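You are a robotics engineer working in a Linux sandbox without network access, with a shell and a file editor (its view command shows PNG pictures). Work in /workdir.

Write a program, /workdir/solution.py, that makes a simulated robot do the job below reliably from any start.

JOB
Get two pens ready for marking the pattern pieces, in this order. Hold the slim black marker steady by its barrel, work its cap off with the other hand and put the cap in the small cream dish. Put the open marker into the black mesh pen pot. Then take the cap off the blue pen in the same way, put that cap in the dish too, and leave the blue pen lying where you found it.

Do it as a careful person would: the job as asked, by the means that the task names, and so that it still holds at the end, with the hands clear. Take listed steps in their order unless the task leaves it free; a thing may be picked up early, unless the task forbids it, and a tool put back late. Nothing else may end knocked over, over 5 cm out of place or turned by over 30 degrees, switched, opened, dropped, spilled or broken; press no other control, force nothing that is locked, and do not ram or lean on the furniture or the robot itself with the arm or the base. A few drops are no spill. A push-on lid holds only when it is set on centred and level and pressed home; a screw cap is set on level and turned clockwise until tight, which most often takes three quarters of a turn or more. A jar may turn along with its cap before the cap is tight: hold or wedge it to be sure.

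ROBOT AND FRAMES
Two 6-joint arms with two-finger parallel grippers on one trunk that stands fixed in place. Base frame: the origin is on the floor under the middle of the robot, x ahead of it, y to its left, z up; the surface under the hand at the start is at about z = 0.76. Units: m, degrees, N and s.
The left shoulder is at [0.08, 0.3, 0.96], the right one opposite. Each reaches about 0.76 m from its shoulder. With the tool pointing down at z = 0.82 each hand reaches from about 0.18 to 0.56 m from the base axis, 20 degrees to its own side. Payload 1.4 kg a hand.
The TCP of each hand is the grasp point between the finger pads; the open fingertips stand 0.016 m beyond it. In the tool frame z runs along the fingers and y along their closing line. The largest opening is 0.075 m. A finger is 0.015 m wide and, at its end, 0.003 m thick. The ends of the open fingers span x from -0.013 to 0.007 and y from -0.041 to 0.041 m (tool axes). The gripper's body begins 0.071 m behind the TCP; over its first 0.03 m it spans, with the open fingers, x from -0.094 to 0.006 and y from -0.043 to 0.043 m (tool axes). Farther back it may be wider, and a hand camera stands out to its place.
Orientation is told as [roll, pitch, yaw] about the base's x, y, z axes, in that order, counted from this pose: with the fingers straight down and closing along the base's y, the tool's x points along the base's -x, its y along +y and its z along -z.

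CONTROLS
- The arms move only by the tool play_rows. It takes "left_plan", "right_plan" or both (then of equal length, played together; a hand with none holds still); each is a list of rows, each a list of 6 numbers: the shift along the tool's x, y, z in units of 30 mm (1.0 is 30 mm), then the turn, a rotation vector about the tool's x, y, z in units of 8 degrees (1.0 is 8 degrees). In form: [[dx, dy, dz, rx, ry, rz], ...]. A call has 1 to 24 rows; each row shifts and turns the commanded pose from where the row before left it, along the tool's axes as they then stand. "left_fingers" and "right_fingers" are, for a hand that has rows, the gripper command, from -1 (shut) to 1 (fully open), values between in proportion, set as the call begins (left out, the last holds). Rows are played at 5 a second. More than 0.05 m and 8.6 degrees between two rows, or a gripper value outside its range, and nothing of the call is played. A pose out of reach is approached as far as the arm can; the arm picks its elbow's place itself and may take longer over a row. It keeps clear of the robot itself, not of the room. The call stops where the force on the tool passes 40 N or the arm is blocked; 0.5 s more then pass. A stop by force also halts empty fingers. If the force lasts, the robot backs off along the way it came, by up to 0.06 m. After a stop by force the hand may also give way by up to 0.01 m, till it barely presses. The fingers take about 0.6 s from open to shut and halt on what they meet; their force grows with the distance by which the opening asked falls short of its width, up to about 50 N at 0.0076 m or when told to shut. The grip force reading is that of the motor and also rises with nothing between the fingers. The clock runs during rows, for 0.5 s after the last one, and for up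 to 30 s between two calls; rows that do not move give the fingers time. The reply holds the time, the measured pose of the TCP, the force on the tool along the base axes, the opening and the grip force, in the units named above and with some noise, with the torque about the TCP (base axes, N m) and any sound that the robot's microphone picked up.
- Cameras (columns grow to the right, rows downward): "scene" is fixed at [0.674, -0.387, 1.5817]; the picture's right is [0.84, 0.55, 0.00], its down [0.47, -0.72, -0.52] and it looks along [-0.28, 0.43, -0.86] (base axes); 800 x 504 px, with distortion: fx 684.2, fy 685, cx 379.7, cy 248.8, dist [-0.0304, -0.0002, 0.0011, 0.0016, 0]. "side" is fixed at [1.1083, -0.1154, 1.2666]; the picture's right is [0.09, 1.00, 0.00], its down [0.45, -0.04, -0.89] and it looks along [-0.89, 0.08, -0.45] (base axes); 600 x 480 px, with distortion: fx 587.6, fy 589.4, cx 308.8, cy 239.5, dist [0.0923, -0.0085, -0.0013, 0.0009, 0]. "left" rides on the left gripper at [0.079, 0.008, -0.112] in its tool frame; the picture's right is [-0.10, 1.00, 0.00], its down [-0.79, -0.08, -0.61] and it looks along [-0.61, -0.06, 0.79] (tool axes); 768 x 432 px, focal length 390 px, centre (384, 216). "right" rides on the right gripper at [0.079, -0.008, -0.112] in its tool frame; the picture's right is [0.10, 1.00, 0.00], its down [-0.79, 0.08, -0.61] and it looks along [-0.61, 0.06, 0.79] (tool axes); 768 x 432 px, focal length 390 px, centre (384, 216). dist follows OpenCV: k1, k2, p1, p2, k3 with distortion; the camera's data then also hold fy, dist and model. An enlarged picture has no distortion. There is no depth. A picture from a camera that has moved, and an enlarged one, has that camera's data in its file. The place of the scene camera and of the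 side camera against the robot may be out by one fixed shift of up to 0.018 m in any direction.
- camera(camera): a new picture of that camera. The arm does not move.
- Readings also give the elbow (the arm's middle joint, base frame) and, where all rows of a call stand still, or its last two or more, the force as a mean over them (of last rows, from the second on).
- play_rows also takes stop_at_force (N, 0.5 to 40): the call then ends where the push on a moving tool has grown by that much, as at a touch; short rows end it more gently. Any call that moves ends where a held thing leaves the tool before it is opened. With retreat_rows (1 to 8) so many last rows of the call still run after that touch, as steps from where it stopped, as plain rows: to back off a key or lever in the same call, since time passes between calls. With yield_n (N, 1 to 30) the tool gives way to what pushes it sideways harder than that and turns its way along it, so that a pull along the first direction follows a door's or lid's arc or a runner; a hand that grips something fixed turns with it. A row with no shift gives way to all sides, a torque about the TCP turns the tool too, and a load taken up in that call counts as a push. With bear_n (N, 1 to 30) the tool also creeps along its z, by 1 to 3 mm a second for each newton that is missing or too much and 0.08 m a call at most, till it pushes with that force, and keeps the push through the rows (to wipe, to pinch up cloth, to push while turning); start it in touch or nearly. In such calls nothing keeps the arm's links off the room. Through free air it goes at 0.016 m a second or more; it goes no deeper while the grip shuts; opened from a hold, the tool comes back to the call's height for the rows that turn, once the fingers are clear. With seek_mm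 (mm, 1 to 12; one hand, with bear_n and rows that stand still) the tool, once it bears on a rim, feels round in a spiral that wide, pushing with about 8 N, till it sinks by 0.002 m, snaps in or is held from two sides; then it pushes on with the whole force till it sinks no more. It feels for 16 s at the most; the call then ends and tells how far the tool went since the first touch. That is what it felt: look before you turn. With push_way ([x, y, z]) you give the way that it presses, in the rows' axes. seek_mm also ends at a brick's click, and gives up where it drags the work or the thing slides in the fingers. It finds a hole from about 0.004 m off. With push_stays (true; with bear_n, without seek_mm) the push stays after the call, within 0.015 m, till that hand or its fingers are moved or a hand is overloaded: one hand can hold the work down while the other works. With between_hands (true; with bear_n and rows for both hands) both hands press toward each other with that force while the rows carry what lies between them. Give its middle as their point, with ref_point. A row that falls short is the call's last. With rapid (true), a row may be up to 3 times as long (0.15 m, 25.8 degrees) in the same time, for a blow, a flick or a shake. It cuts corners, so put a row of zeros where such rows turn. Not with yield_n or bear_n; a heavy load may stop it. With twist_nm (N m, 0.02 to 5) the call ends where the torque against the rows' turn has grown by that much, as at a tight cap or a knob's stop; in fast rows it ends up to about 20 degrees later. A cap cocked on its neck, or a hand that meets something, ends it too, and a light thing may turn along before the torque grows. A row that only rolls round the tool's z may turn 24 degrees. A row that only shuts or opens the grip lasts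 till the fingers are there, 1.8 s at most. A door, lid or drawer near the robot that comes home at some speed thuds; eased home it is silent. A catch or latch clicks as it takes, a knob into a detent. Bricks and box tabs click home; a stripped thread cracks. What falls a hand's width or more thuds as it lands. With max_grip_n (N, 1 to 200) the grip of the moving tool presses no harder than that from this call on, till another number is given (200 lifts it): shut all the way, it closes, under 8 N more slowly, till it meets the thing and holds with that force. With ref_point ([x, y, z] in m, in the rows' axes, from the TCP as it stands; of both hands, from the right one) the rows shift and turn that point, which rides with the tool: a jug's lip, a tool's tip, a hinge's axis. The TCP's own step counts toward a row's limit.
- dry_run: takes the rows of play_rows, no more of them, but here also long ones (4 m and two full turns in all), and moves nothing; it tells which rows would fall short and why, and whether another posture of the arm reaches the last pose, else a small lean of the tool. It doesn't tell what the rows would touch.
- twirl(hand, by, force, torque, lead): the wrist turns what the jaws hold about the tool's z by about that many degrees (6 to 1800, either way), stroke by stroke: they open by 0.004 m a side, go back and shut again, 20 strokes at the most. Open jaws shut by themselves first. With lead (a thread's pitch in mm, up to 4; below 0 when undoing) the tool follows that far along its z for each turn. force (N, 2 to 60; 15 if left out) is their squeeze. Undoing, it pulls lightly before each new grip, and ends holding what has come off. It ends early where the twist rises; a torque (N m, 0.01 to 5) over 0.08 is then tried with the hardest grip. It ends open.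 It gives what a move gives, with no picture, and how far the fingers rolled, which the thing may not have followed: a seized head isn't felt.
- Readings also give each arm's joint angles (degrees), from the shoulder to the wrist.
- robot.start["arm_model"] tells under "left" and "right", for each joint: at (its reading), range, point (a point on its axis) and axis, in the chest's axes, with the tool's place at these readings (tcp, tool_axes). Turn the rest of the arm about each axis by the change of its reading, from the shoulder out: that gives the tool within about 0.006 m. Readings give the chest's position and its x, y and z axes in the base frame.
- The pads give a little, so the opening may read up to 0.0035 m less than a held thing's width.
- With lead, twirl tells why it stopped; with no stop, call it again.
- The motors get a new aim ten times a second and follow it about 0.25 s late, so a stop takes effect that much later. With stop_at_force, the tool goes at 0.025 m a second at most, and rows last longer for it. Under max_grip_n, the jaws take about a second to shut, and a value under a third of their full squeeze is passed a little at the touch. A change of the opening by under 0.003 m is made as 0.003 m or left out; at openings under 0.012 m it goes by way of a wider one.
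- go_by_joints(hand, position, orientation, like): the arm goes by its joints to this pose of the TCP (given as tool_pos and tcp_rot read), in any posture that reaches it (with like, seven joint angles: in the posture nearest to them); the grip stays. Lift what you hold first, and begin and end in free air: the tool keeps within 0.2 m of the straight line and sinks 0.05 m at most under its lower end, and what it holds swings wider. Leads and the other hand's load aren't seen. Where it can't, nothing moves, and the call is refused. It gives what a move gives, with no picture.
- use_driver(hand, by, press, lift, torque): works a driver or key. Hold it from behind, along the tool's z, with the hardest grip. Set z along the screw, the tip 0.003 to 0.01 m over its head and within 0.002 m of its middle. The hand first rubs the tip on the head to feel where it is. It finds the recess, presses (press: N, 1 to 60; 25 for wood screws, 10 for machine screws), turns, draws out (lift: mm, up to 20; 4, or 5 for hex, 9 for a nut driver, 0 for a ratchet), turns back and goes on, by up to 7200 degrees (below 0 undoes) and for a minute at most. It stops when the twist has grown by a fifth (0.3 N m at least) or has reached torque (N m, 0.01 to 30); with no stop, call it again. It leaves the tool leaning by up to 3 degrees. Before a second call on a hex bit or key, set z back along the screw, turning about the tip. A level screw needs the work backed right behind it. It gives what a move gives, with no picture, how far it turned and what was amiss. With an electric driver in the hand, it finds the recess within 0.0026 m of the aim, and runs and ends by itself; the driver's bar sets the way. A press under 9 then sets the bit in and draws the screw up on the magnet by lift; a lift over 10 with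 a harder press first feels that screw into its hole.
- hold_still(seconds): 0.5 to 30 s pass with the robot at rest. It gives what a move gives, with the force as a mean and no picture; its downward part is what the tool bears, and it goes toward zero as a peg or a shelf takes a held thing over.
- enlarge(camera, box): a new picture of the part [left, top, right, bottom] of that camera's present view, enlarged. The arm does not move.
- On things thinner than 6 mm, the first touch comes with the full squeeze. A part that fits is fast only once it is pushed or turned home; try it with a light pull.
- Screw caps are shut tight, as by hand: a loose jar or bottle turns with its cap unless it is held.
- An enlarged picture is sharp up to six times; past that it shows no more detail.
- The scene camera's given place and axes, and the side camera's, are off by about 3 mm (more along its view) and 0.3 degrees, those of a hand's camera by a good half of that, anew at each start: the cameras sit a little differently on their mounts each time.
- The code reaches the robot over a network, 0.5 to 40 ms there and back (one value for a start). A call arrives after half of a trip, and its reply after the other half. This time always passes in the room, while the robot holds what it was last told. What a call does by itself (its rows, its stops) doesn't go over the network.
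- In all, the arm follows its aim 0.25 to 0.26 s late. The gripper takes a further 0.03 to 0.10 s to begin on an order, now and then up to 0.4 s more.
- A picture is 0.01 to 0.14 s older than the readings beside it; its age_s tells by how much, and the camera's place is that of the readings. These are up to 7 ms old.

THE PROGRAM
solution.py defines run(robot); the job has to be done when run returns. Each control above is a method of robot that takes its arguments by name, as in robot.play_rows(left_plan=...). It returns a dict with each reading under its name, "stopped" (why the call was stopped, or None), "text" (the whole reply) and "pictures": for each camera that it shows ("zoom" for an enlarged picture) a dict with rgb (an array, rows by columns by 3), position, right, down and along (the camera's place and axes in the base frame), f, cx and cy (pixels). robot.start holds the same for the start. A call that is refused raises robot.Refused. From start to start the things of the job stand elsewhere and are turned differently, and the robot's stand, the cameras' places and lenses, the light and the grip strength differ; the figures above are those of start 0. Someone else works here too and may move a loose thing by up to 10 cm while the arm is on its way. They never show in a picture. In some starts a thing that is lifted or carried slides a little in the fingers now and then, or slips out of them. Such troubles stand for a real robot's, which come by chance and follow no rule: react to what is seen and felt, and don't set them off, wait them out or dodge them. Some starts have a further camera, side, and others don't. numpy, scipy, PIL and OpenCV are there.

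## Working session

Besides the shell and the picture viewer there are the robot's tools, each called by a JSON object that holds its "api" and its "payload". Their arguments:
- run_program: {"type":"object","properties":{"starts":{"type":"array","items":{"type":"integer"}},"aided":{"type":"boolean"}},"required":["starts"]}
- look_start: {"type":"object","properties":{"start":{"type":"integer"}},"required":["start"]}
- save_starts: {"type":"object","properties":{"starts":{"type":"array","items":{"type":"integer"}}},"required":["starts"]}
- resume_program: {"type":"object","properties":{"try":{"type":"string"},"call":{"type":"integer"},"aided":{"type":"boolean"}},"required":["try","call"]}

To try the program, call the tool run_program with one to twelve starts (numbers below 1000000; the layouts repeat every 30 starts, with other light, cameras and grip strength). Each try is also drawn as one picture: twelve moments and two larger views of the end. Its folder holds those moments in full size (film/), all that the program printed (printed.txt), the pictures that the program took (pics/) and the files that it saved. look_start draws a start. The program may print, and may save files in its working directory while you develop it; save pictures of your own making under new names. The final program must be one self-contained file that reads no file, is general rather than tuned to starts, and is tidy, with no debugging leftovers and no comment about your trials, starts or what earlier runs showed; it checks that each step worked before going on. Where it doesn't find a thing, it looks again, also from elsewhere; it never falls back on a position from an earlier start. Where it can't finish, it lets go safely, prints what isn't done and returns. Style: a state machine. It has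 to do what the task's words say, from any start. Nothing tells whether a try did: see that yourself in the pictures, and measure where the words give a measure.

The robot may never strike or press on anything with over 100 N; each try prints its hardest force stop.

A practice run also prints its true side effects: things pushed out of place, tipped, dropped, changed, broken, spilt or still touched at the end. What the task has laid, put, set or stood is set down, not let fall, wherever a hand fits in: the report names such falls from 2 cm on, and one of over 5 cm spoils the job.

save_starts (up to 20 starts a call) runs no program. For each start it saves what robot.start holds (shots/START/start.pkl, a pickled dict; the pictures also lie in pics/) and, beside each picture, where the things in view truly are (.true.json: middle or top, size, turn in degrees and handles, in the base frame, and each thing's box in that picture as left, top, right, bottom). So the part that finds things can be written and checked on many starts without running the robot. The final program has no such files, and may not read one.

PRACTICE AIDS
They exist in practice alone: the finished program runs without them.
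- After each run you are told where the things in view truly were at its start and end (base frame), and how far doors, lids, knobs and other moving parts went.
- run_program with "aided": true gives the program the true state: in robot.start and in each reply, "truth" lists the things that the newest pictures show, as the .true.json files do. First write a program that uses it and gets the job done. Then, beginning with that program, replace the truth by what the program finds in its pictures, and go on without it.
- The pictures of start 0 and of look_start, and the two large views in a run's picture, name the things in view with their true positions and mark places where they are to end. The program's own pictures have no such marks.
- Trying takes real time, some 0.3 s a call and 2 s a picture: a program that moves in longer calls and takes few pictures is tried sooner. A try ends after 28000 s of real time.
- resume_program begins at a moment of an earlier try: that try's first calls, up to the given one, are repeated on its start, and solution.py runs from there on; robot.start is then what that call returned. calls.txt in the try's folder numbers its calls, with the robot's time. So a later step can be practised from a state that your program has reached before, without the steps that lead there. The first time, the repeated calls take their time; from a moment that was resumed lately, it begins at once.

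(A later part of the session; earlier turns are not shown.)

```bash
cd /workdir; cat dev/src/a_head.py dev/src/e_find.py
```

```text
"""Uncap the black marker and the blue pen.

Both caps go into the dish, the marker into the pen pot, and the blue pen back to its place.

The arms' readings are off by up to centimetres, so the program first calibrates them: it
matches the marbling of the table in the hands' pictures with that in the scene camera's.
All places are then told in one "world" frame, which is tied to the scene camera and has the
table top at z = TABLE. The job itself is the state machine in class Job.
"""
import copy
from collections import Counter
from contextlib import suppress
from dataclasses import dataclass
from enum import Enum, auto

import cv2
import numpy as np
from scipy.optimize import least_squares
from scipy.spatial.transform import Rotation

DEG = np.pi / 180
UP = np.array([0.0, 0.0, 1.0])
RANDOM = np.random.default_rng(0)

TABLE = 0.76
DISH_RADIUS, DISH_HEIGHT, DISH_FLOOR = 0.061, 0.032, 0.007
POT_RADIUS, POT_HEIGHT, POT_FLOOR = 0.040, 0.098, 0.003
CLOTH_HEIGHT = 0.005

# Places along a pen are counted from the middle of its barrel toward its cap.
REAR, CAP_MOUTH, NIB, CAP_TOP = -0.0675, 0.041, 0.0675, 0.075
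BARREL_RADIUS, CAP_RADIUS = 0.0056, 0.0066


# ---------------------------------------------------------------------------- geometry

def unit(v):
    return v / np.maximum(np.linalg.norm(v, axis=-1, keepdims=True), 1e-12)


def length(v):
    return np.sqrt(np.sum(np.square(v), axis=-1))


def turn(axis, angle):
    """Rotation matrices about the coordinate axis 0, 1 or 2."""
    angle = np.asarray(angle, float)
    i, j = (axis + 1) % 3, (axis + 2) % 3
    matrix = np.zeros(angle.shape + (3, 3))
    matrix[..., axis, axis] = 1
    matrix[..., i, i] = matrix[..., j, j] = np.cos(angle)
    matrix[..., j, i] = np.sin(angle)
    matrix[..., i, j] = -matrix[..., j, i]
    return matrix


def from_rotvec(vector):
    return Rotation.from_rotvec(vector).as_matrix()


def to_rotvec(matrix):
    return Rotation.from_matrix(matrix).as_rotvec()


def apply(matrix, vector):
    return (matrix @ np.asarray(vector)[..., None])[..., 0]


def transposed(matrix):
    return np.swapaxes(matrix, -1, -2)


def direction(heading, pitch=0.0):
    heading, pitch = np.broadcast_arrays(heading, pitch)
    level = np.cos(pitch)
    return np.stack([np.cos(heading) * level, np.sin(heading) * level, np.sin(pitch)], -1)


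def segment_distance(points, start, end):
    share = np.clip((points - start) @ (end - start) / np.sum(np.square(end - start)), 0, 1)
    return length(points - start - share[..., None] * (end - start))


def ball_gaps(centres, radii, other_centres, other_radii):
    """The table of distances between the balls of two sets."""
    squares = (np.square(centres).sum(-1)[..., None] + np.square(other_centres).sum(-1)[..., None, :]
               - 2 * centres @ transposed(other_centres))
    return np.sqrt(np.maximum(squares, 0)) - radii[:, None] - other_radii


def shortfall(value, wanted):
    """A cost that is 0 from the wanted value up, and 1 where the value is 0."""
    return np.square(np.maximum(0, 1 - value / wanted))


def search(cost, low, high, count=1500, rounds=7, seeds=None):
    """Minimise a cost of rows of parameters within a box, by sampling ever closer."""
    low, high = np.array(low, float), np.array(high, float)
    rows = RANDOM.uniform(low, high, (count, len(low)))
    if seeds is not None:
        rows = np.vstack([seeds, rows])
    costs = cost(rows)
    brood = max(min(count, 150), count // 6)
    for step in range(rounds):
        keep = np.argsort(costs)[:max(3, brood // (8 + 4 * step))]
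        spread = 0.12 * 0.02 ** (step / rounds) * (high - low)
        children = rows[RANDOM.choice(keep, brood)] + RANDOM.normal(size=(brood, len(low))) * spread
        children = np.clip(children, low, high)
        rows, costs = np.vstack([rows[keep], children]), np.r_[costs[keep], cost(children)]
    return rows[costs.argmin()], costs.min()


@dataclass
class Rod:
    """The pose of a pen or of its cap: the place 0 along it, and the way toward the cap's top."""
    origin: np.ndarray
    axis: np.ndarray

    def at(self, place):
        return self.origin + np.asarray(place)[..., None] * self.axis

    @property
    def heading(self):
        return np.arctan2(self.axis[1], self.axis[0])

    def out_of(self, position, rotation):
        """This pose, given in a tool's frame, in the frame in which the tool's pose is told."""
        return Rod(position + apply(rotation, self.origin), apply(rotation, self.axis))

    def into(self, position, rotation):
        back = transposed(rotation)
        return Rod(apply(back, self.origin - position), apply(back, self.axis))


# ---------------------------------------------------------------------------- finding things

# The scores of a Strip from which on a part counts as seen.
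LYING_SCORE = {"black": 0.7, "blue": 0.5, "red": 0.45}
HELD_SCORE, POTTED_SCORE = 0.5, 0.55


@dataclass(frozen=True)
class Part:
    """A capped pen, a bare barrel or a cap, with its radius at places along it."""
    name: str
    colour: str
    places: tuple
    radii: tuple

    @property
    def span(self):
        return self.places[0], self.places[-1]

    @property
    def middle(self):
        return sum(self.span) / 2

    def radius(self, place):
        return np.interp(place, self.places, self.radii)


def capped(name, colour):
    return Part(name, colour, (REAR, REAR + 0.003, CAP_MOUTH - 1e-4, CAP_MOUTH, CAP_TOP),
                (0.003, BARREL_RADIUS, BARREL_RADIUS, CAP_RADIUS, CAP_RADIUS))


def bare(name, colour):
    return Part("open " + name, colour, (REAR, REAR + 0.003, CAP_MOUTH - 1e-4, CAP_MOUTH, 0.053, 0.063, NIB),
                (0.003, BARREL_RADIUS, BARREL_RADIUS, 0.0046, 0.0046, 0.0015, 0.001))


def cap_of(name, colour):
    return Part(f"{name}'s cap", colour, (CAP_MOUTH, CAP_TOP), (CAP_RADIUS, CAP_RADIUS))


@dataclass
class Load:
    """What a hand holds: the part, its pose in the tool's frame, and the place that is pinched."""
    part: Part
    rod: Rod
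    place: float

    @property
    def point(self):
        return self.rod.at(self.place)

    @property
    def by_cap(self):
        return self.place > CAP_MOUTH

    @property
    def free_end(self):
        return self.part.span[int(self.place < self.part.middle)]


def likeness(rgb, colour):
    """For each pixel, from 0 to 1, how well it fits a pen's colour."""
    red, green, blue = np.moveaxis(np.log(blur(rgb, 1) + 10), -1, 0)
    bluish = np.clip((blue - (red + green) / 2 - 0.2) / 0.2, 0, 1)
    reddish = np.clip((red - (blue + green) / 2 - 0.4) / 0.25, 0, 1)
    return {"blue": bluish, "red": reddish, "black": 1 - np.maximum(bluish, reddish)}[colour]


def slopes(rgb, down=0.8, across=0.8):
    """The slopes of the logarithm of a picture along its rows' and its columns' count."""
    smooth = cv2.GaussianBlur(np.log(rgb + 12), (0, 0), sigmaX=across, sigmaY=down)
    return np.gradient(smooth, axis=(0, 1))


def edge_field(rgb, mask):
    """Edges as complex numbers: their strength from 0 to 1, and twice their normal's angle."""
    along_x, along_y = slopes(rgb)
    field = np.square(along_x + 1j * along_y).sum(-1)
    inner = cv2.erode(mask, np.ones((5, 5)))
    usual = np.median(np.abs(field)[inner > 0]) if inner.any() else 1
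    return inner * field / (np.abs(field) + 8 * usual + 1e-5)


def correlate(image, kernel):
    return cv2.filter2D(np.ascontiguousarray(image, np.float32), -1, kernel.astype(np.float32),
                        borderType=cv2.BORDER_CONSTANT)


def kernel_points(half, cell):
    grid = plane_grid((0, 0), half, cell)
    return grid[..., 0] + 1j * grid[..., 1]


def ring_response(view, middle, half, height, radius, width):
    """For each centre on a 1 mm grid: how much of a level ring shows as edges, and how much
    brighter its inside is than its outside."""
    rim = round(1000 * radius) + 12
    rgb, mask = view.flat(plane_grid(middle, half + rim / 1000, 0.001, TABLE + height))
    field, points = edge_field(rgb, mask), kernel_points(rim / 1000, 0.001)
    ring = np.exp(-0.5 * np.square((np.abs(points) - radius) / width))
    radial = ring * np.exp(2j * np.angle(points))
    seen = np.maximum(correlate(mask, ring), 0.6 * ring.sum())
    edges = (correlate(field.real, radial.real) + correlate(field.imag, radial.imag)) / seen
    inside, outside = (correlate(mask * np.log(rgb.mean(-1) + 12), band) / (correlate(mask, band) + 1)
                       for band in (np.abs(points) < radius, np.abs(np.abs(points) - radius - 0.008) < 0.004))
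    return edges[rim:-rim, rim:-rim], (inside - outside)[rim:-rim, rim:-rim]


def best_centre(response, middle, half):
    index = np.unravel_index(response.argmax(), response.shape)
    return plane_grid(middle, half, 0.001)[index], float(response[index])


def find_dish(view, middle, half):
    """The dish's place on the table within a square, and a score that is above 1 if it is sure."""
    edges, contrast = ring_response(view, middle, half, DISH_HEIGHT - 0.001, DISH_RADIUS - 0.001, 0.0017)
    return best_centre(edges * np.clip(contrast / 0.6, 0, 1) / 0.4, middle, half)


def find_pot(view, middle, half):
    """The pot's place on the table within a square, and a score that is above 1 if it is sure."""
    rim = ring_response(view, middle, half, POT_HEIGHT - 0.002, POT_RADIUS - 0.002, 0.0017)[0]
    foot = ring_response(view, middle, half, 0.006, POT_RADIUS - 0.002, 0.0017)[0]
    return best_centre((np.minimum(rim, 3 * foot + 0.15) + np.minimum(foot, rim)) / 0.65, middle, half)


class Strip:
    """A view's picture of the surroundings of a guessed pen, laid out along that pen."""

    CELL = 0.0003

    def __init__(self, view, part, guess, half_width=0.03):
        self.eye, self.part = view.position, part
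        self.middle = guess.at(part.middle)
        across = unit(np.cross(self.middle - self.eye, guess.axis))
        self.axes = np.stack([guess.axis, across], -1)
        self.normal = np.cross(guess.axis, across)
        self.half = np.round(np.array([part.span[1] - part.middle + 0.05, half_width]) / self.CELL)
        cells = np.stack(np.meshgrid(*(np.arange(-n, n + 1) for n in self.half), indexing="ij"), -1)
        rgb, mask = view.flat(self.middle + self.CELL * cells @ self.axes.T)
        mask = cv2.erode(mask, np.ones((9, 5)))
        grain = blur(np.square(slopes(rgb)[0]).sum(-1), 2)
        layers = []
        for slope, window, rough in ((slopes(rgb, down=6)[1], (1, 11), grain),
                                     (slopes(rgb, down=1.2, across=3)[0], (13, 1), 0)):
            size = cv2.morphologyEx(length(slope), cv2.MORPH_TOPHAT, np.ones(window))
            usual = np.median(size[mask > 0]) if mask.any() else 1
            crest = size / (cv2.dilate(size, np.ones(np.minimum(window, 5))) + 1e-9)
            layers.append(np.square(crest * size) / (size ** 2 + 20 * usual ** 2 + rough + 1e-4))
        self.layers = np.dstack(layers + [likeness(rgb, part.colour), mask]) * mask[..., None]

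    def score(self, rod):
        """For each pose: how well the part's outline shows there, and the share that is in view."""
        part = self.part
        low, high = part.span
        rays = np.stack([rod.at(low), rod.at(high)], 1) - self.eye
        nearer = ((self.middle - self.eye) @ self.normal / (rays @ self.normal))[..., None]
        ends = (self.eye + nearer * rays - self.middle) @ self.axes
        across = unit(ends[:, 1:] - ends[:, :1]) @ [[0, 1], [-1, 0]]

        def probe(places, offsets):
            shares = np.broadcast_to((places - low) / (high - low), (len(ends), np.shape(offsets)[-1]))[..., None]
            scale = nearer[:, :1] + shares * (nearer[:, 1:] - nearer[:, :1])
            points = ends[:, :1] + shares * (ends[:, 1:] - ends[:, :1]) + scale * offsets[:, None] * across
            cells = (points / self.CELL + self.half)[..., ::-1].astype(np.float32)
            return np.moveaxis(cv2.remap(self.layers, cells, None, cv2.INTER_LINEAR), -1, 0)

        places = np.repeat(np.linspace(low + 0.003, high - 0.003, 20), 2)
        sides = np.tile([-1, 1], 20)
        edge, _, _, seen = probe(places, sides * part.radius(places))
        clutter, _, spill, _ = probe(places[::3], sides[::3] * (part.radius(places[::3]) + 0.002))
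        _, _, colour, colour_seen = probe(places[::3], sides[::3] * 0.6 * part.radius(places[::3]))
        beyond = np.repeat([low - 0.016, low - 0.008, high + 0.008, high + 0.016], 2)
        overrun = probe(beyond, sides[:8] * np.maximum(part.radius(beyond), BARREL_RADIUS))[0]
        slant = np.abs((unit(rays) * rod.axis[:, None]).sum(-1))
        bulge = part.radius([low, high]) * slant / np.sqrt(1.01 - slant ** 2)
        steps = [low, high] + [-1, 1] * bulge
        if low < CAP_MOUTH < CAP_TOP == high:
            away = np.sign((rays[:, 1] * rod.axis).sum(-1))
            steps = np.c_[steps, CAP_MOUTH + away * bulge[:, 1]]
        steps = steps[..., None] + [-0.0008, 0, 0.0008]
        closed = probe(steps.reshape(len(steps), -1), np.zeros(steps[0].size))[1]
        share = seen.mean(1)
        total = edge.mean(1) / np.maximum(share, 0.5) + 0.3 * closed.reshape(steps.shape).max(2).mean(1)
        total -= 0.3 * clutter.mean(1) + 0.25 * overrun.mean(1)
        total -= 0.7 * (colour_seen - colour).mean(1) / np.maximum(share, 0.5)
        if part.colour != "black":
            total -= 0.5 * spill.mean(1)
        return total, share


def lying_rod(part, middle, heading):
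    """The pose of a part that lies with its middle on a point."""
    thin, thick = part.radius(part.middle), max(part.radii)
    axis = direction(heading, (thick - thin) / 0.105)
    centre = middle + (thin + thick) / 2 * UP
    return Rod(centre - part.middle * axis, axis)


def pen_candidates(view, part, middle, half, count):
    """Rough middles and headings of what looks most like a lying part, within a square."""
    grid = plane_grid(middle, half + 0.08, 0.0008, TABLE + CAP_RADIUS)
    rgb, mask = view.flat(grid)
    field, colour = edge_field(rgb, mask), likeness(rgb, part.colour) * mask
    phase = field / (np.abs(field) + 1e-9)
    harmonics = [field * colour * phase ** n for n in range(3)]
    harmonics = [cv2.pyrDown(h.real) + 1j * cv2.pyrDown(h.imag) for h in harmonics]
    grid, colour = grid[::2, ::2], cv2.pyrDown(colour)
    reach = part.span[1] - part.middle
    points = kernel_points(reach + 0.035, 0.0016)
    best, headings = np.zeros((2,) + colour.shape)
    for heading in np.arange(0, np.pi, 4 * DEG):
        local = points * np.exp(-1j * heading)
        along, across = np.abs(local.real), np.abs(local.imag)
        inside = (along < reach) & (across < 0.007)
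        flanks = (along < reach) & (np.abs(across - 0.014) < 0.004)
        onward = (np.abs(along - reach - 0.02) < 0.015) & (across < 0.007)
        kernel = inside / inside.sum() - 0.7 * flanks / flanks.sum() - 0.7 * onward / onward.sum()
        evidence = colour
        if part.colour == "black":
            evidence = sum((h * np.exp(-1j * n * (2 * heading + np.pi))).real
                           for n, h in enumerate(harmonics, 1)).clip(0, 1.5)
        response = correlate(evidence, kernel)
        headings[response > best] = heading
        best = np.maximum(best, response)
    best[np.abs(grid[..., :2] - middle[:2]).max(-1) > half] = 0
    found = []
    while len(found) < count and best.max() > 0.08:
        index = np.unravel_index(best.argmax(), best.shape)
        found.append((grid[index], headings[index]))
        ends = [grid[index] + side * 0.4 * reach * direction(headings[index]) for side in (-1, 1)]
        best[segment_distance(grid, *ends) < 0.01] = 0
    return found


def fit_lying(view, part, middle, heading, trust=0.0):
    """Fit a lying part near a guess, either way round: (score, pose). With trust in the guess,
    a pose that differs from it needs a score that is better by so much."""
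    strip = Strip(view, part, lying_rod(part, middle, heading))
    along, across = direction(heading), direction(heading + np.pi / 2)
    fits = []
    for flip in (0, np.pi):
        def rods(rows):
            centre = middle + rows[..., :1] * along + rows[..., 1:2] * across
            return lying_rod(part, centre, heading + flip + rows[..., 2])

        def cost(rows):
            return trust * np.minimum(1, flip + np.square(rows[:, 0] / 0.008)) - strip.score(rods(rows))[0]

        limit = np.array([0.018, 0.006, 0.005 / (part.span[1] - part.middle)])
        best, least = search(cost, -limit, limit, 2000, seeds=np.zeros((1, 3)))
        fits.append((-least, rods(best)))
    return max(fits, key=lambda fit: fit[0])


def find_in_dish(view, dish, cap):
    """The pose of a cap that shows against the inside of the dish, or None."""
    grid = plane_grid(dish, DISH_RADIUS + 0.02, 0.001, TABLE + DISH_FLOOR + CAP_RADIUS)
    rgb, mask = view.flat(grid)
    through_rim = view.ground(view.project(grid), TABLE + DISH_HEIGHT)
    inside = (mask > 0) & (length(through_rim[..., :2] - dish[:2]) < DISH_RADIUS - 0.006)
    if not inside.any():
        return None
    white = np.percentile(rgb[inside], 60, axis=0)
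    dark = rgb[..., 0] < 0.5 * white[0]
    spots = inside & dark & (likeness(rgb, cap.colour) > 0.5)
    spots = cv2.morphologyEx(spots.astype(np.uint8), cv2.MORPH_CLOSE, np.ones((4, 4)))
    labels = cv2.connectedComponents(cv2.morphologyEx(spots, cv2.MORPH_OPEN, np.ones((5, 5))))[1]
    areas = np.bincount(labels.ravel())
    points = grid[(labels > 0) & (areas[labels] > 60)]
    if len(points) < 130:
        return None
    middle = points.mean(0)
    axis = np.linalg.svd(points - middle, full_matrices=False)[2][0]
    return Rod(middle - cap.middle * axis, axis)


def score_in_pot(view, pot, part):
    """How well a pen shows that leans in the pot, once the mesh is blurred away."""
    def rods(rows):
        heading, swing, out = np.moveaxis(rows, -1, 0)
        foot = pot + POT_FLOOR * UP - out[..., None] * direction(heading + swing)
        rest = pot + POT_HEIGHT * UP + (POT_RADIUS - 0.008) * direction(heading)
        return Rod(foot - part.span[1] * unit(foot - rest), unit(foot - rest))

    view, scores = view.duplicate(), []
    view.rgb = blur(view.rgb, 0.0012 * view.focal / length(pot - view.position))
    for heading in np.arange(8) * 45 * DEG:
        strip = Strip(view, part, rods(np.array([heading, 0, 0.02])), 0.04)
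        scores.append(-search(lambda rows: -strip.score(rods(rows))[0],
                              [heading - 0.5, -0.7, -0.02], [heading + 0.5, 0.7, 0.039], 2500)[1])
    return max(scores)


def fit_held(views, load, pose):
    """Measure how a part lies in the fingers. Gives the load as seen, or None."""
    part, closing = load.part, np.array([0.0, 1, 0])
    limit = np.array([0.025, 0.008, 35 * DEG, 0.004, 2 * DEG])

    def rods(rows):
        slide, sink, pivot, aside, skew = np.moveaxis(rows[..., None], -2, 0)
        axis = unit(turn(1, pivot[..., 0]) @ (load.rod.axis * [1, 0, 1]) + skew * closing)
        point = load.point * [1, 0, 1] + sink * np.cross(load.rod.axis, closing) + aside * closing
        return Rod(point - (load.place + slide) * axis, axis)

    clues = []
    for view in views:
        strip = Strip(view, part, load.rod.out_of(*pose), 0.07)

        def cost(rows):
            return 0.04 * np.abs(rows / limit)[:, :3].sum(-1) - strip.score(rods(rows).out_of(*pose))[0]

        boxes = [(limit * [-0.3, -0.5, -0.15, -1, -1], limit * [0.3, 0.5, 0.15, 1, 1]),
                 (-limit, limit * [1, 1, 0, 1, 1]), (-limit * [1, 1, 0, 1, 1], limit)]
        found = [search(cost, *box, 8000, 10) for box in boxes]
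        best, least = min(found, key=lambda fit: fit[1])
        if -least < HELD_SCORE or strip.score(rods(best[None]).out_of(*pose))[1] < 0.35:
            continue
        seen = rods(best).out_of(*pose)
        for place in (load.place, load.free_end):
            ray = seen.at(place) - view.position
            across, noise = unit(np.cross(ray, seen.axis)), 0.0006 + 0.002 * length(ray)
            clues.append((place, seen.at(place), across / noise))
            end_shows = place == load.free_end and view.share_seen(seen.at([place - 0.004, place + 0.004])) > 0.9
            if end_shows and abs(unit(ray) @ pose[1] @ closing) > 0.35:
                clues.append((place, seen.at(place), np.cross(unit(ray), across) / (2 * noise)))
    if not clues:
        return None
    places, points, weights = map(np.array, zip(*clues))

    def misfit(x):
        return np.r_[((rods(x * limit).out_of(*pose).at(places) - points) * weights).sum(-1),
                     x * [5, 4, 8, 2, 2]]

    best = least_squares(misfit, np.zeros(5), loss="soft_l1").x * limit
    return Load(part, rods(best), load.place + best[0])
```

```bash
cd /workdir; cat dev/src/b_arm.py dev/src/g_plan.py
```

```text
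# ---------------------------------------------------------------------------- the arms

UPPER_ARM, WRIST_LINK = 0.264, 0.074
FOREARM = np.array([0.245, 0.0, 0.06])
WRIST_IN_TOOL = np.array([-0.044, 0.0, -0.1663])
CAMERA_IN_TOOL = np.array([0.079, 0.0, -0.112])
JOINT_LIMITS = DEG * np.array([[-148, -88, 2, -88, -88, -118], [148, 118, 175, 88, 88, 118]])
FRICTION_LAG = DEG * np.array([0.4, 0.8, 0.45, 0.45, 0.35, 0.35])
MOST_LEAD = DEG * np.array([1, 2.5, 2.5, 2.2, 1.2, 1.2])
STIFFNESS = np.array([80.0, 80, 80, 10, 10, 10])
FINGERTIP, FULL_OPENING = 0.016, 0.075

# Balls that cover a finger (x, distance from its pad, z, radius) and the rest of the hand.
FINGER_BALLS = np.array([
    [0.000, 0.001, 0.010, 0.006], [-0.004, 0.000, -0.003, 0.011], [-0.004, 0.003, -0.021, 0.012],
    [-0.024, 0.003, -0.021, 0.012], [-0.007, 0.010, -0.043, 0.016], [-0.038, 0.010, -0.042, 0.016],
    [-0.010, 0.014, -0.063, 0.019], [-0.048, 0.014, -0.063, 0.019], [-0.081, 0.014, -0.064, 0.018]])
HAND_BALLS = np.array(
    [[x, y, -0.080, 0.022] for x in (-0.012, -0.044, -0.077) for y in (-0.026, 0.026)]
    + [[-0.044, 0, -0.110, 0.033], [-0.044, 0, -0.140, 0.033], [-0.083, 0, -0.100, 0.022]]
    + [[x, 0, -0.125, 0.014] for x in (0.0, 0.025, 0.05)] + [[0.085, 0, -0.123, 0.025]])
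LINK_RADII = np.array([0.038, 0.040, 0.042, 0.045, 0.04, 0.04, 0.04, 0.045, 0.06, 0.05])
LOAD_BALLS = 8


def chain(side, q):
    """Shoulder, elbow, fourth joint, wrist, the fourth link's axes and the tool's axes."""
    swing = turn(2, q[..., 0])
    shoulder = np.array([0.06, 0.3 * side, 0.96]) + 0.02 * swing[..., 0]
    elbow = shoulder + UPPER_ARM * (swing @ turn(1, q[..., 1]))[..., 2]
    pitch = q[..., 1] + q[..., 2] - np.pi / 2
    fourth = elbow + swing @ turn(1, pitch) @ FOREARM
    link = swing @ turn(1, pitch + q[..., 3])
    tool = link @ turn(2, q[..., 4]) @ turn(0, q[..., 5]) @ turn(1, np.pi / 2)
    return shoulder, elbow, fourth, fourth + WRIST_LINK * link[..., 0], link, tool


def forward(side, q):
    *_, wrist, _, tool = chain(side, q)
    return wrist - tool @ WRIST_IN_TOOL, tool


def inverse(side, position, rotation):
    """The joint angles for a tool pose, and their margin to the limits (below 0: out of reach)."""
    wrist = position + rotation @ WRIST_IN_TOOL - np.array([0.06, 0.3 * side, 0.96])
    swing = np.arctan2(wrist[..., 1], wrist[..., 0])
    hand = turn(2, -swing) @ rotation @ turn(1, -np.pi / 2)
    pitch = np.arctan2(-hand[..., 2, 0], hand[..., 0, 0])
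    out = length(wrist[..., :2]) - 0.02 - WRIST_LINK * np.cos(pitch)
    up = wrist[..., 2] + WRIST_LINK * np.sin(pitch)
    fore = length(FOREARM)
    stretch = (out ** 2 + up ** 2 - UPPER_ARM ** 2 - fore ** 2) / (2 * UPPER_ARM * fore)
    bend = np.arccos(np.clip(stretch, -1, 1))
    lift = np.arctan2(out, up) - np.arctan2(fore * np.sin(bend), UPPER_ARM + fore * np.cos(bend))
    elbow = bend + np.arctan2(FOREARM[2], FOREARM[0])
    q = np.stack([swing, lift, elbow, pitch - lift - elbow + np.pi / 2,
                  np.arcsin(np.clip(hand[..., 1, 0], -1, 1)),
                  np.arctan2(-hand[..., 1, 2], hand[..., 1, 1])], -1)
    margin = np.minimum(q - JOINT_LIMITS[0], JOINT_LIMITS[1] - q).min(-1)
    margin = np.minimum(margin, 78 * DEG - np.abs(q[..., 4]))
    return q, np.minimum(margin, 0.5 * (bend - 10 * DEG) - np.maximum(0, stretch - 1))


def pushing(q, point, force):
    """The command with which joints that stay at q exert a force at a point (both in tool axes)."""
    shoulder, elbow, fourth, wrist, link, tool = chain(0, q)
    point, force = wrist + apply(tool, point - WRIST_IN_TOOL), apply(tool, force)
    joints = [(np.array([0.06, 0, 0]), UP), (shoulder, link[..., 1]), (elbow, link[..., 1]),
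              (fourth, link[..., 1]), (wrist, link[..., 2]), (wrist, tool[..., 2])]
    torques = [(np.cross(point - pivot, force) * axis).sum(-1) for pivot, axis in joints]
    return q + np.stack(torques, -1) / STIFFNESS


def trunk_distance(points):
    """The distance of points from the robot's shelf, its mast and the feet of its arms."""
    distance = length(points - np.clip(points, [-0.1, -0.43, 0], [0.165, 0.43, 0.864]))
    for x, y, top, radius in ((-0.02, 0, 2, 0.03), (0.06, 0.3, 0.94, 0.05), (0.06, -0.3, 0.94, 0.05)):
        distance = np.minimum(distance, length(points - np.clip(points, [x, y, 0], [x, y, top])) - radius)
    return distance


def sag_shape(q):
    """How the arm's weight bears on its joints, each in an arbitrary unit."""
    pitch = q[..., 1] + q[..., 2] - np.pi / 2
    load = np.zeros_like(q)
    load[..., 3] = np.cos(pitch + q[..., 3]) * (0.5 + 0.5 * np.cos(q[..., 4]))
    load[..., 2] = 0.3 * load[..., 3] + np.cos(pitch - 0.24)
    load[..., 1] = load[..., 2] + 1.5 * np.sin(q[..., 1])
    return load


class Arm:
    """One arm: its readings, its calibration and what it holds. Poses are in the world frame."""

    def __init__(self, name, start):
        self.name = name
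        self.side = 1 if name == "left" else -1
        self.base_shift, self.base_turn = np.zeros(3), np.eye(3)
        self.offsets, self.sag, self.slack, self.mount = np.zeros((4, 6))
        self.load = None
        self.shunned = []
        self.read(start)
        self.command = self.read_pose
        self.home = self.read_q

    def read(self, reply):
        angles = Rotation.from_euler("xyz", reply[self.name + "_tcp_rot"], degrees=True)
        self.read_pose = (np.array(reply[self.name + "_tool_pos"], float),
                          angles.as_matrix() @ np.diag([-1.0, 1.0, -1.0]))
        self.read_q = inverse(self.side, *self.read_pose)[0]
        self.posture = list(reply[self.name + "_joint angles"])
        self.opening = float(reply[self.name + "_gripper_width"])

    @property
    def lag(self):
        """For each joint, from -1 to 1, the side of its command on which it has come to rest."""
        return np.tanh((self.read_q - inverse(self.side, *self.command)[0]) / 0.003)

    @property
    def q(self):
        return self.read_q + self.offsets + self.sag * sag_shape(self.read_q) + self.slack * self.lag

    @property
    def commanded_q(self):
        q = inverse(self.side, *self.command)[0]
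        return q + self.offsets + self.sag * sag_shape(q)

    @property
    def pose(self):
        return self.pose_at(self.q)

    def pose_at(self, q):
        position, rotation = forward(self.side, q)
        return position @ self.base_turn.T + self.base_shift, self.base_turn @ rotation

    def solve(self, position, rotation):
        """Like `inverse`; the margin also shrinks near joint angles that were not reached before."""
        q, margin = inverse(self.side, (position - self.base_shift) @ self.base_turn,
                            self.base_turn.T @ rotation)
        for shunned in self.shunned:
            margin = np.minimum(margin, 0.3 * length(q - shunned))
        return q, margin

    def command_for(self, q):
        return forward(self.side, q - self.offsets - self.sag * sag_shape(q))

    def balls(self, q, opening):
        """Centres and radii of balls that cover the arm; the fingers' come first, tips first."""
        shoulder, elbow, fourth, wrist, link, tool = chain(self.side, q)
        fingers = np.repeat(FINGER_BALLS + [0, opening / 2, 0, 0], 2, axis=0)
        fingers[::2, 1] *= -1
        hand = np.vstack([fingers, HAND_BALLS])
        links = [wrist, wrist + 0.055 * link[..., 2], fourth + 0.045 * link[..., 2]]
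        links += [fourth + share * (elbow - fourth) for share in (0, 0.2, 0.4, 0.6, 0.8, 1)]
        links.append((shoulder + elbow) / 2)
        centres = np.concatenate([
            wrist[..., None, :] + (hand[:, :3] - WRIST_IN_TOOL) @ transposed(tool),
            np.stack(links, -2)], -2)
        return centres @ self.base_turn.T + self.base_shift, np.r_[hand[:, 3], LINK_RADII]

    def hand_hulls(self):
        """The corners of the two fingers and of the gripper's body."""
        position, rotation = self.pose
        outline = ((0.007, 0.017, 0.004), (-0.007, 0.017, 0.004), (0.007, -0.055, 0.03),
                   (-0.065, -0.047, 0.03), (0.007, -0.075, 0.03), (-0.09, -0.075, 0.03))
        hulls = [[[x, side * (self.opening / 2 + y), z] for x, z, thick in outline for y in (0, thick)]
                 for side in (-1, 1)]
        half = max(0.044, self.opening / 2 + 0.03)
        hulls.append([[x, y, z] for x, z in ((0.007, -0.062), (-0.094, -0.052), (0.007, -0.1),
                                             (-0.094, -0.1)) for y in (-half, half)])
        return [position + np.array(hull) @ rotation.T for hull in hulls]


# ---------------------------------------------------------------------------- planning

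APPROACH_OPENING, RELEASE_OPENING, HOLD_OPENING = 0.034, 0.022, 0.012
STANDOFF, HOVER = 0.05, 0.001
CAP_GRIP, REAR_GRIP, MIDDLE_GRIP = 0.060, -0.048, -0.028
USUAL_PULL, HARDEST_PULL = 12, 24
FEASIBLE = 25


def pinch(place, slant, depth):
    """A rod in the tool's frame that is pinched at a place, so deep behind the fingertips, with
    its axis turned by `slant` from the tool's x toward its z."""
    axis = turn(1, -np.asarray(slant))[..., 0]
    point = np.array([0.002 - 0.4 * depth, 0, FINGERTIP - depth])
    return Rod(point - np.asarray(place)[..., None] * axis, axis)


def tool_pose(rod, held, roll):
    """The tool pose that puts a held rod at a pose. At roll 0 the fingers come from above."""
    def frame(axis, side):
        side = unit(side - (side * axis).sum(-1, keepdims=True) * axis)
        return np.stack([axis, side, np.cross(axis, side)], -1)

    in_tool = frame(held.axis, np.where(held.axis[..., :1] < 0, -1, 1) * np.array([0.0, 1, 0]))
    rotation = frame(rod.axis, np.cross(rod.axis, UP)) @ turn(0, roll) @ transposed(in_tool)
    return rod.origin - apply(rotation, held.origin), rotation


def gripped(part, rod, pose):
    """The load of a hand at a pose that has shut on a part."""
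    held = rod.into(*pose)
    held = Rod(held.origin * [1, 0, 1], unit(held.axis * [1, 0, 1]))
    return Load(part, held, float((pinch(0, 0, 0.006).origin - held.origin) @ held.axis))


def backed_off(pose, distance):
    return pose[0] - distance * pose[1][..., 2], pose[1]


def raised(pose, height):
    return pose[0] + np.asarray(height)[..., None] * UP, pose[1]


def fingertip_height(pose, opening):
    corners = np.array([[x, side * (opening / 2 + 0.002), FINGERTIP]
                        for x in (-0.005, 0.005) for side in (-1, 1)])
    return pose[0][..., 2] + (pose[1][..., 2, :] @ corners.T).min(-1)


def lowered_onto(pose, load, level):
    """A pose shifted down until the load or a fingertip is at a level."""
    rod = load.rod.out_of(*pose)
    ends = np.minimum(*(rod.at(place)[..., 2] for place in load.part.span)) - load.part.radii[1]
    return raised(pose, level - np.minimum(ends, fingertip_height(pose, HOLD_OPENING)))


def cheapest(plans):
    return min(plans, key=lambda plan: plan[0])


class Planner:
    """Chooses poses that are well within reach and clear of everything. Each plan comes with
    its cost first; one that costs more than FEASIBLE must not be carried out."""

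    def __init__(self, rig):
        self.rig = rig
        self.pull = USUAL_PULL

    def strain(self, arm, pose, opening, load=None, low=False):
        """The cost of a pose, its joint angles and its balls. A low hand may touch down."""
        q, margin = arm.solve(*pose)
        centres, radii = self.rig.body(arm, q, opening, load)
        room, height = self.rig.room_gaps(centres, radii), centres[..., 2] - radii - TABLE
        if low:
            room[..., :8] += 0.008
            height[..., :4] += 0.03
            height[..., 4:8] += 0.01
        gap = np.minimum(room, height).min(-1)
        cost = 30 * shortfall(margin, 4 * DEG) + 3 * shortfall(margin, 16 * DEG)
        cost += 80 * shortfall(gap, 0.012) + 3 * shortfall(gap, 0.02 if low else 0.035)
        return cost, q, (centres, radii)

    def pick(self, arm, rod, places, flip):
        """How to pinch a lying part between two places, the first of which is the better, with
        the hand one way round (flip 0) or the other (flip pi): (cost, tool pose)."""
        level = self.rig.on_surface(rod.at(places[0]))[2] + HOVER
        liked = 20 * DEG * (-1 if places[0] > 0 else 1) * np.cos(flip)

        def poses(rows):
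            place, tilt, roll = rows.T
            pose = tool_pose(rod, pinch(place, flip + tilt, 0.006), roll)
            return raised(pose, level - fingertip_height(pose, RELEASE_OPENING))

        def cost(rows):
            place, tilt, roll = rows.T
            pose = poses(rows)
            down, q, _ = self.strain(arm, pose, RELEASE_OPENING, low=True)
            above = self.strain(arm, raised(pose, STANDOFF), APPROACH_OPENING)[0]
            return (down + 0.5 * above + np.square((tilt - liked) / (25 * DEG))
                    + np.square(roll / (8 * DEG)) + np.square((place - places[0]) / 0.02)
                    + 0.3 * q[..., 5] ** 2)

        best, least = search(cost, [min(places), -50 * DEG, -22 * DEG],
                             [max(places), 50 * DEG, 22 * DEG], 500, 6)
        return least, poses(best)

    def meeting(self, holder, load, start, place, slants):
        """Where a held pen meets the other hand, which is to pinch it at a place with a slant from
        one of the given ranges: (cost, the holder's joints, the other hand's load, its roll)."""
        rig, taker = self.rig, self.rig.other(holder)
        pull = self.pull * np.sign(place - load.place)

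        def layout(rows):
            x, y, z, heading, pitch, roll, taker_roll, slant = rows.T
            rod = Rod(np.stack([x, y, TABLE + z], -1), direction(heading, pitch))
            grip = Load(load.part, pinch(place, slant, 0.011), place)
            return rod, tool_pose(rod, load.rod, roll), tool_pose(rod, grip.rod, taker_roll), grip

        def full_cost(rows):
            rod, held, taken, grip = layout(rows)
            total, q, holder_balls = self.strain(holder, held, HOLD_OPENING, load)
            total += 0.3 * np.square(q - start).sum(-1) + 4 * length(held[0] - holder.pose_at(start)[0])
            waiting = backed_off(taken, STANDOFF)
            for pose in (waiting, taken):
                strain, taker_q, balls = self.strain(taker, pose, APPROACH_OPENING)
                gaps = ball_gaps(*balls, *holder_balls)
                gaps[:, :12, -LOAD_BALLS:] = 1
                gap = gaps.min((1, 2))
                total += 0.6 * strain + 80 * shortfall(gap, 0.018) + 3 * shortfall(gap, 0.04)
            # When the cap lets go, both arms spring to where they are commanded.
            sprung = []
            for arm, joints, hold, force in ((holder, q, load, -pull), (taker, taker_q, grip, pull)):
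                pose = arm.pose_at(pushing(joints, hold.point, force * hold.rod.axis))
                part = (cap_of if hold.by_cap else bare)(load.part.name, load.part.colour)
                strain, _, balls = self.strain(arm, pose, HOLD_OPENING, Load(part, hold.rod, hold.place))
                total += 0.5 * strain + 0.5 * rig.hazard(pose[0])
                total += np.square(length(pose[0] - arm.pose_at(joints)[0]) / (0.005 * self.pull))
                sprung += balls
            total += 40 * shortfall(ball_gaps(*sprung).min((1, 2)), 0.015)
            sight = unit(rod.at(place) - waiting[0] - waiting[1] @ CAMERA_IN_TOOL)
            total += 3 * shortfall(np.abs((sight * held[1][..., 1]).sum(-1)), 0.65)
            total += 3 * shortfall(-sight[:, 2], 0.6)
            total += np.max([rig.hazard(rod.at(end)) for end in (REAR, 0, CAP_TOP)], axis=0)
            return total + 25 * rows[:, 2]

        def cost(rows):
            _, held, taken, _ = layout(rows)
            margin = np.minimum(holder.solve(*held)[1], taker.solve(*taken)[1])
            total = 1e4 - margin
            within = np.flatnonzero(margin > 0)[:1500]
            if len(within):
                total[within] = full_cost(rows[within])
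            return total

        heading = load.rod.out_of(*holder.pose_at(start)).heading
        least, best = cheapest(search(cost, [0.25, -0.22, 0.035, heading - np.pi, -0.7, -1.4, -1.5, low],
                                      [0.62, 0.22, 0.19, heading + np.pi, 0.7, 1.4, 1.5, high], 2400, 12)[::-1]
                               for low, high in slants)
        _, held, _, grip = layout(best)
        return least, holder.solve(*held)[0], grip, best[6]

    def lay(self, arm, load, point, spread, heading=None):
        """How to lay a load down with its middle on a point, or within `spread` of it, and if
        possible with a heading: (cost, tool pose)."""
        def poses(rows):
            swing, pitch, roll, x, y = rows.T
            axis = direction((heading or 0) + swing, pitch)
            rod = Rod(point + np.stack([x, y, 0 * x], -1) - load.part.middle * axis, axis)
            return lowered_onto(tool_pose(rod, load.rod, roll), load, point[2])

        def cost(rows):
            swing, pitch, roll, x, y = rows.T
            pose = poses(rows)
            total, q, _ = self.strain(arm, pose, RELEASE_OPENING, low=True)
            total += 0.5 * self.strain(arm, raised(pose, STANDOFF), RELEASE_OPENING, low=True)[0]
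            along = self.rig.body(arm, q, load=load)[0][:, -LOAD_BALLS:]
            room = self.rig.room_gaps(along, load.part.radii[1]).min(-1)
            total += 4 * shortfall(room, min(0.8 * spread, 0.06)) + (x ** 2 + y ** 2) / spread ** 2
            total += np.square(pitch * np.ptp(load.part.span) / 0.008) + np.square(roll / (18 * DEG))
            if spread > DISH_RADIUS:
                total += self.rig.hazard(along).max(-1)
            if heading is None:
                return total + 0.2 * np.square(q[:, 4:]).sum(-1)
            return total + 8 * np.abs(np.sin(swing)) + 5 * np.abs(swing)

        limit = np.array([np.pi, 40 * DEG, 40 * DEG, spread, spread])
        level_seeds = np.linspace(-np.pi, np.pi, 37)[:, None] * np.eye(5)[0]
        best, least = search(cost, -limit, limit, 1200, 10, level_seeds)
        return least, poses(best)

    def stand_in_pot(self, arm, load, steady=False):
        """How to stand a held pen in the pot, free end down: (cost, pose inside, pose above).
        It had better not lean toward the scene camera, which would then hardly see it.
        A steady plan keeps close to the arm's present posture."""
        toward_camera = unit((self.rig.calibration.scene.position - self.rig.pot) * [1, 1, 0])

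        def poses(rows):
            heading, lean, roll = rows.T
            axis = np.sign(load.place - load.free_end) * direction(heading, np.pi / 2 - lean)
            above = self.rig.pot + (POT_HEIGHT + 0.03) * UP
            inside = self.rig.pot + POT_FLOOR * UP - 0.05 * np.tan(lean)[..., None] * direction(heading)
            return [tool_pose(Rod(point - load.free_end * axis, axis), load.rod, roll)
                    for point in (inside + max(0, 0.112 - abs(load.place - load.free_end)) * UP, above)]

        def cost(rows):
            inside, above = poses(rows)
            total, q, _ = self.strain(arm, inside, RELEASE_OPENING, low=True)
            total += self.strain(arm, above, RELEASE_OPENING)[0]
            total += 1000 * shortfall(abs(load.place - load.free_end), 0.11)
            total += np.maximum(0, direction(rows[:, 0]) @ toward_camera)
            total += 2 * steady * length(q - arm.q)
            return total + np.square((rows[:, 1] - 12 * DEG) / (12 * DEG)) + 0.2 * np.square(q[:, 4:]).sum(-1)

        best, least = search(cost, [-np.pi, 2 * DEG, -np.pi], [np.pi, 26 * DEG, np.pi])
        return (least, *poses(best))

    def make_way(self, arm, poses):
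        """Joint angles at which an arm with a load is clear of poses of the other arm."""
        other = self.rig.other(arm)
        taken = [self.strain(other, pose, APPROACH_OPENING)[2] for pose in (other.pose, *poses)]

        def cost(rows):
            pose = arm.pose_at(arm.q + rows)
            total, _, balls = self.strain(arm, pose, HOLD_OPENING, arm.load)
            gap = np.min([ball_gaps(*balls, *others).min((1, 2)) for others in taken], axis=0)
            total += 30 * shortfall(gap, 0.08) + self.rig.hazard(balls[0][:, -LOAD_BALLS:]).max(-1)
            return total + 5 * (pose[0][:, 2] - TABLE) + 2 * length(rows)

        return arm.q + search(cost, [-0.7] * 6, [0.7] * 6, 900, 10, np.zeros((1, 6)))[0]
```

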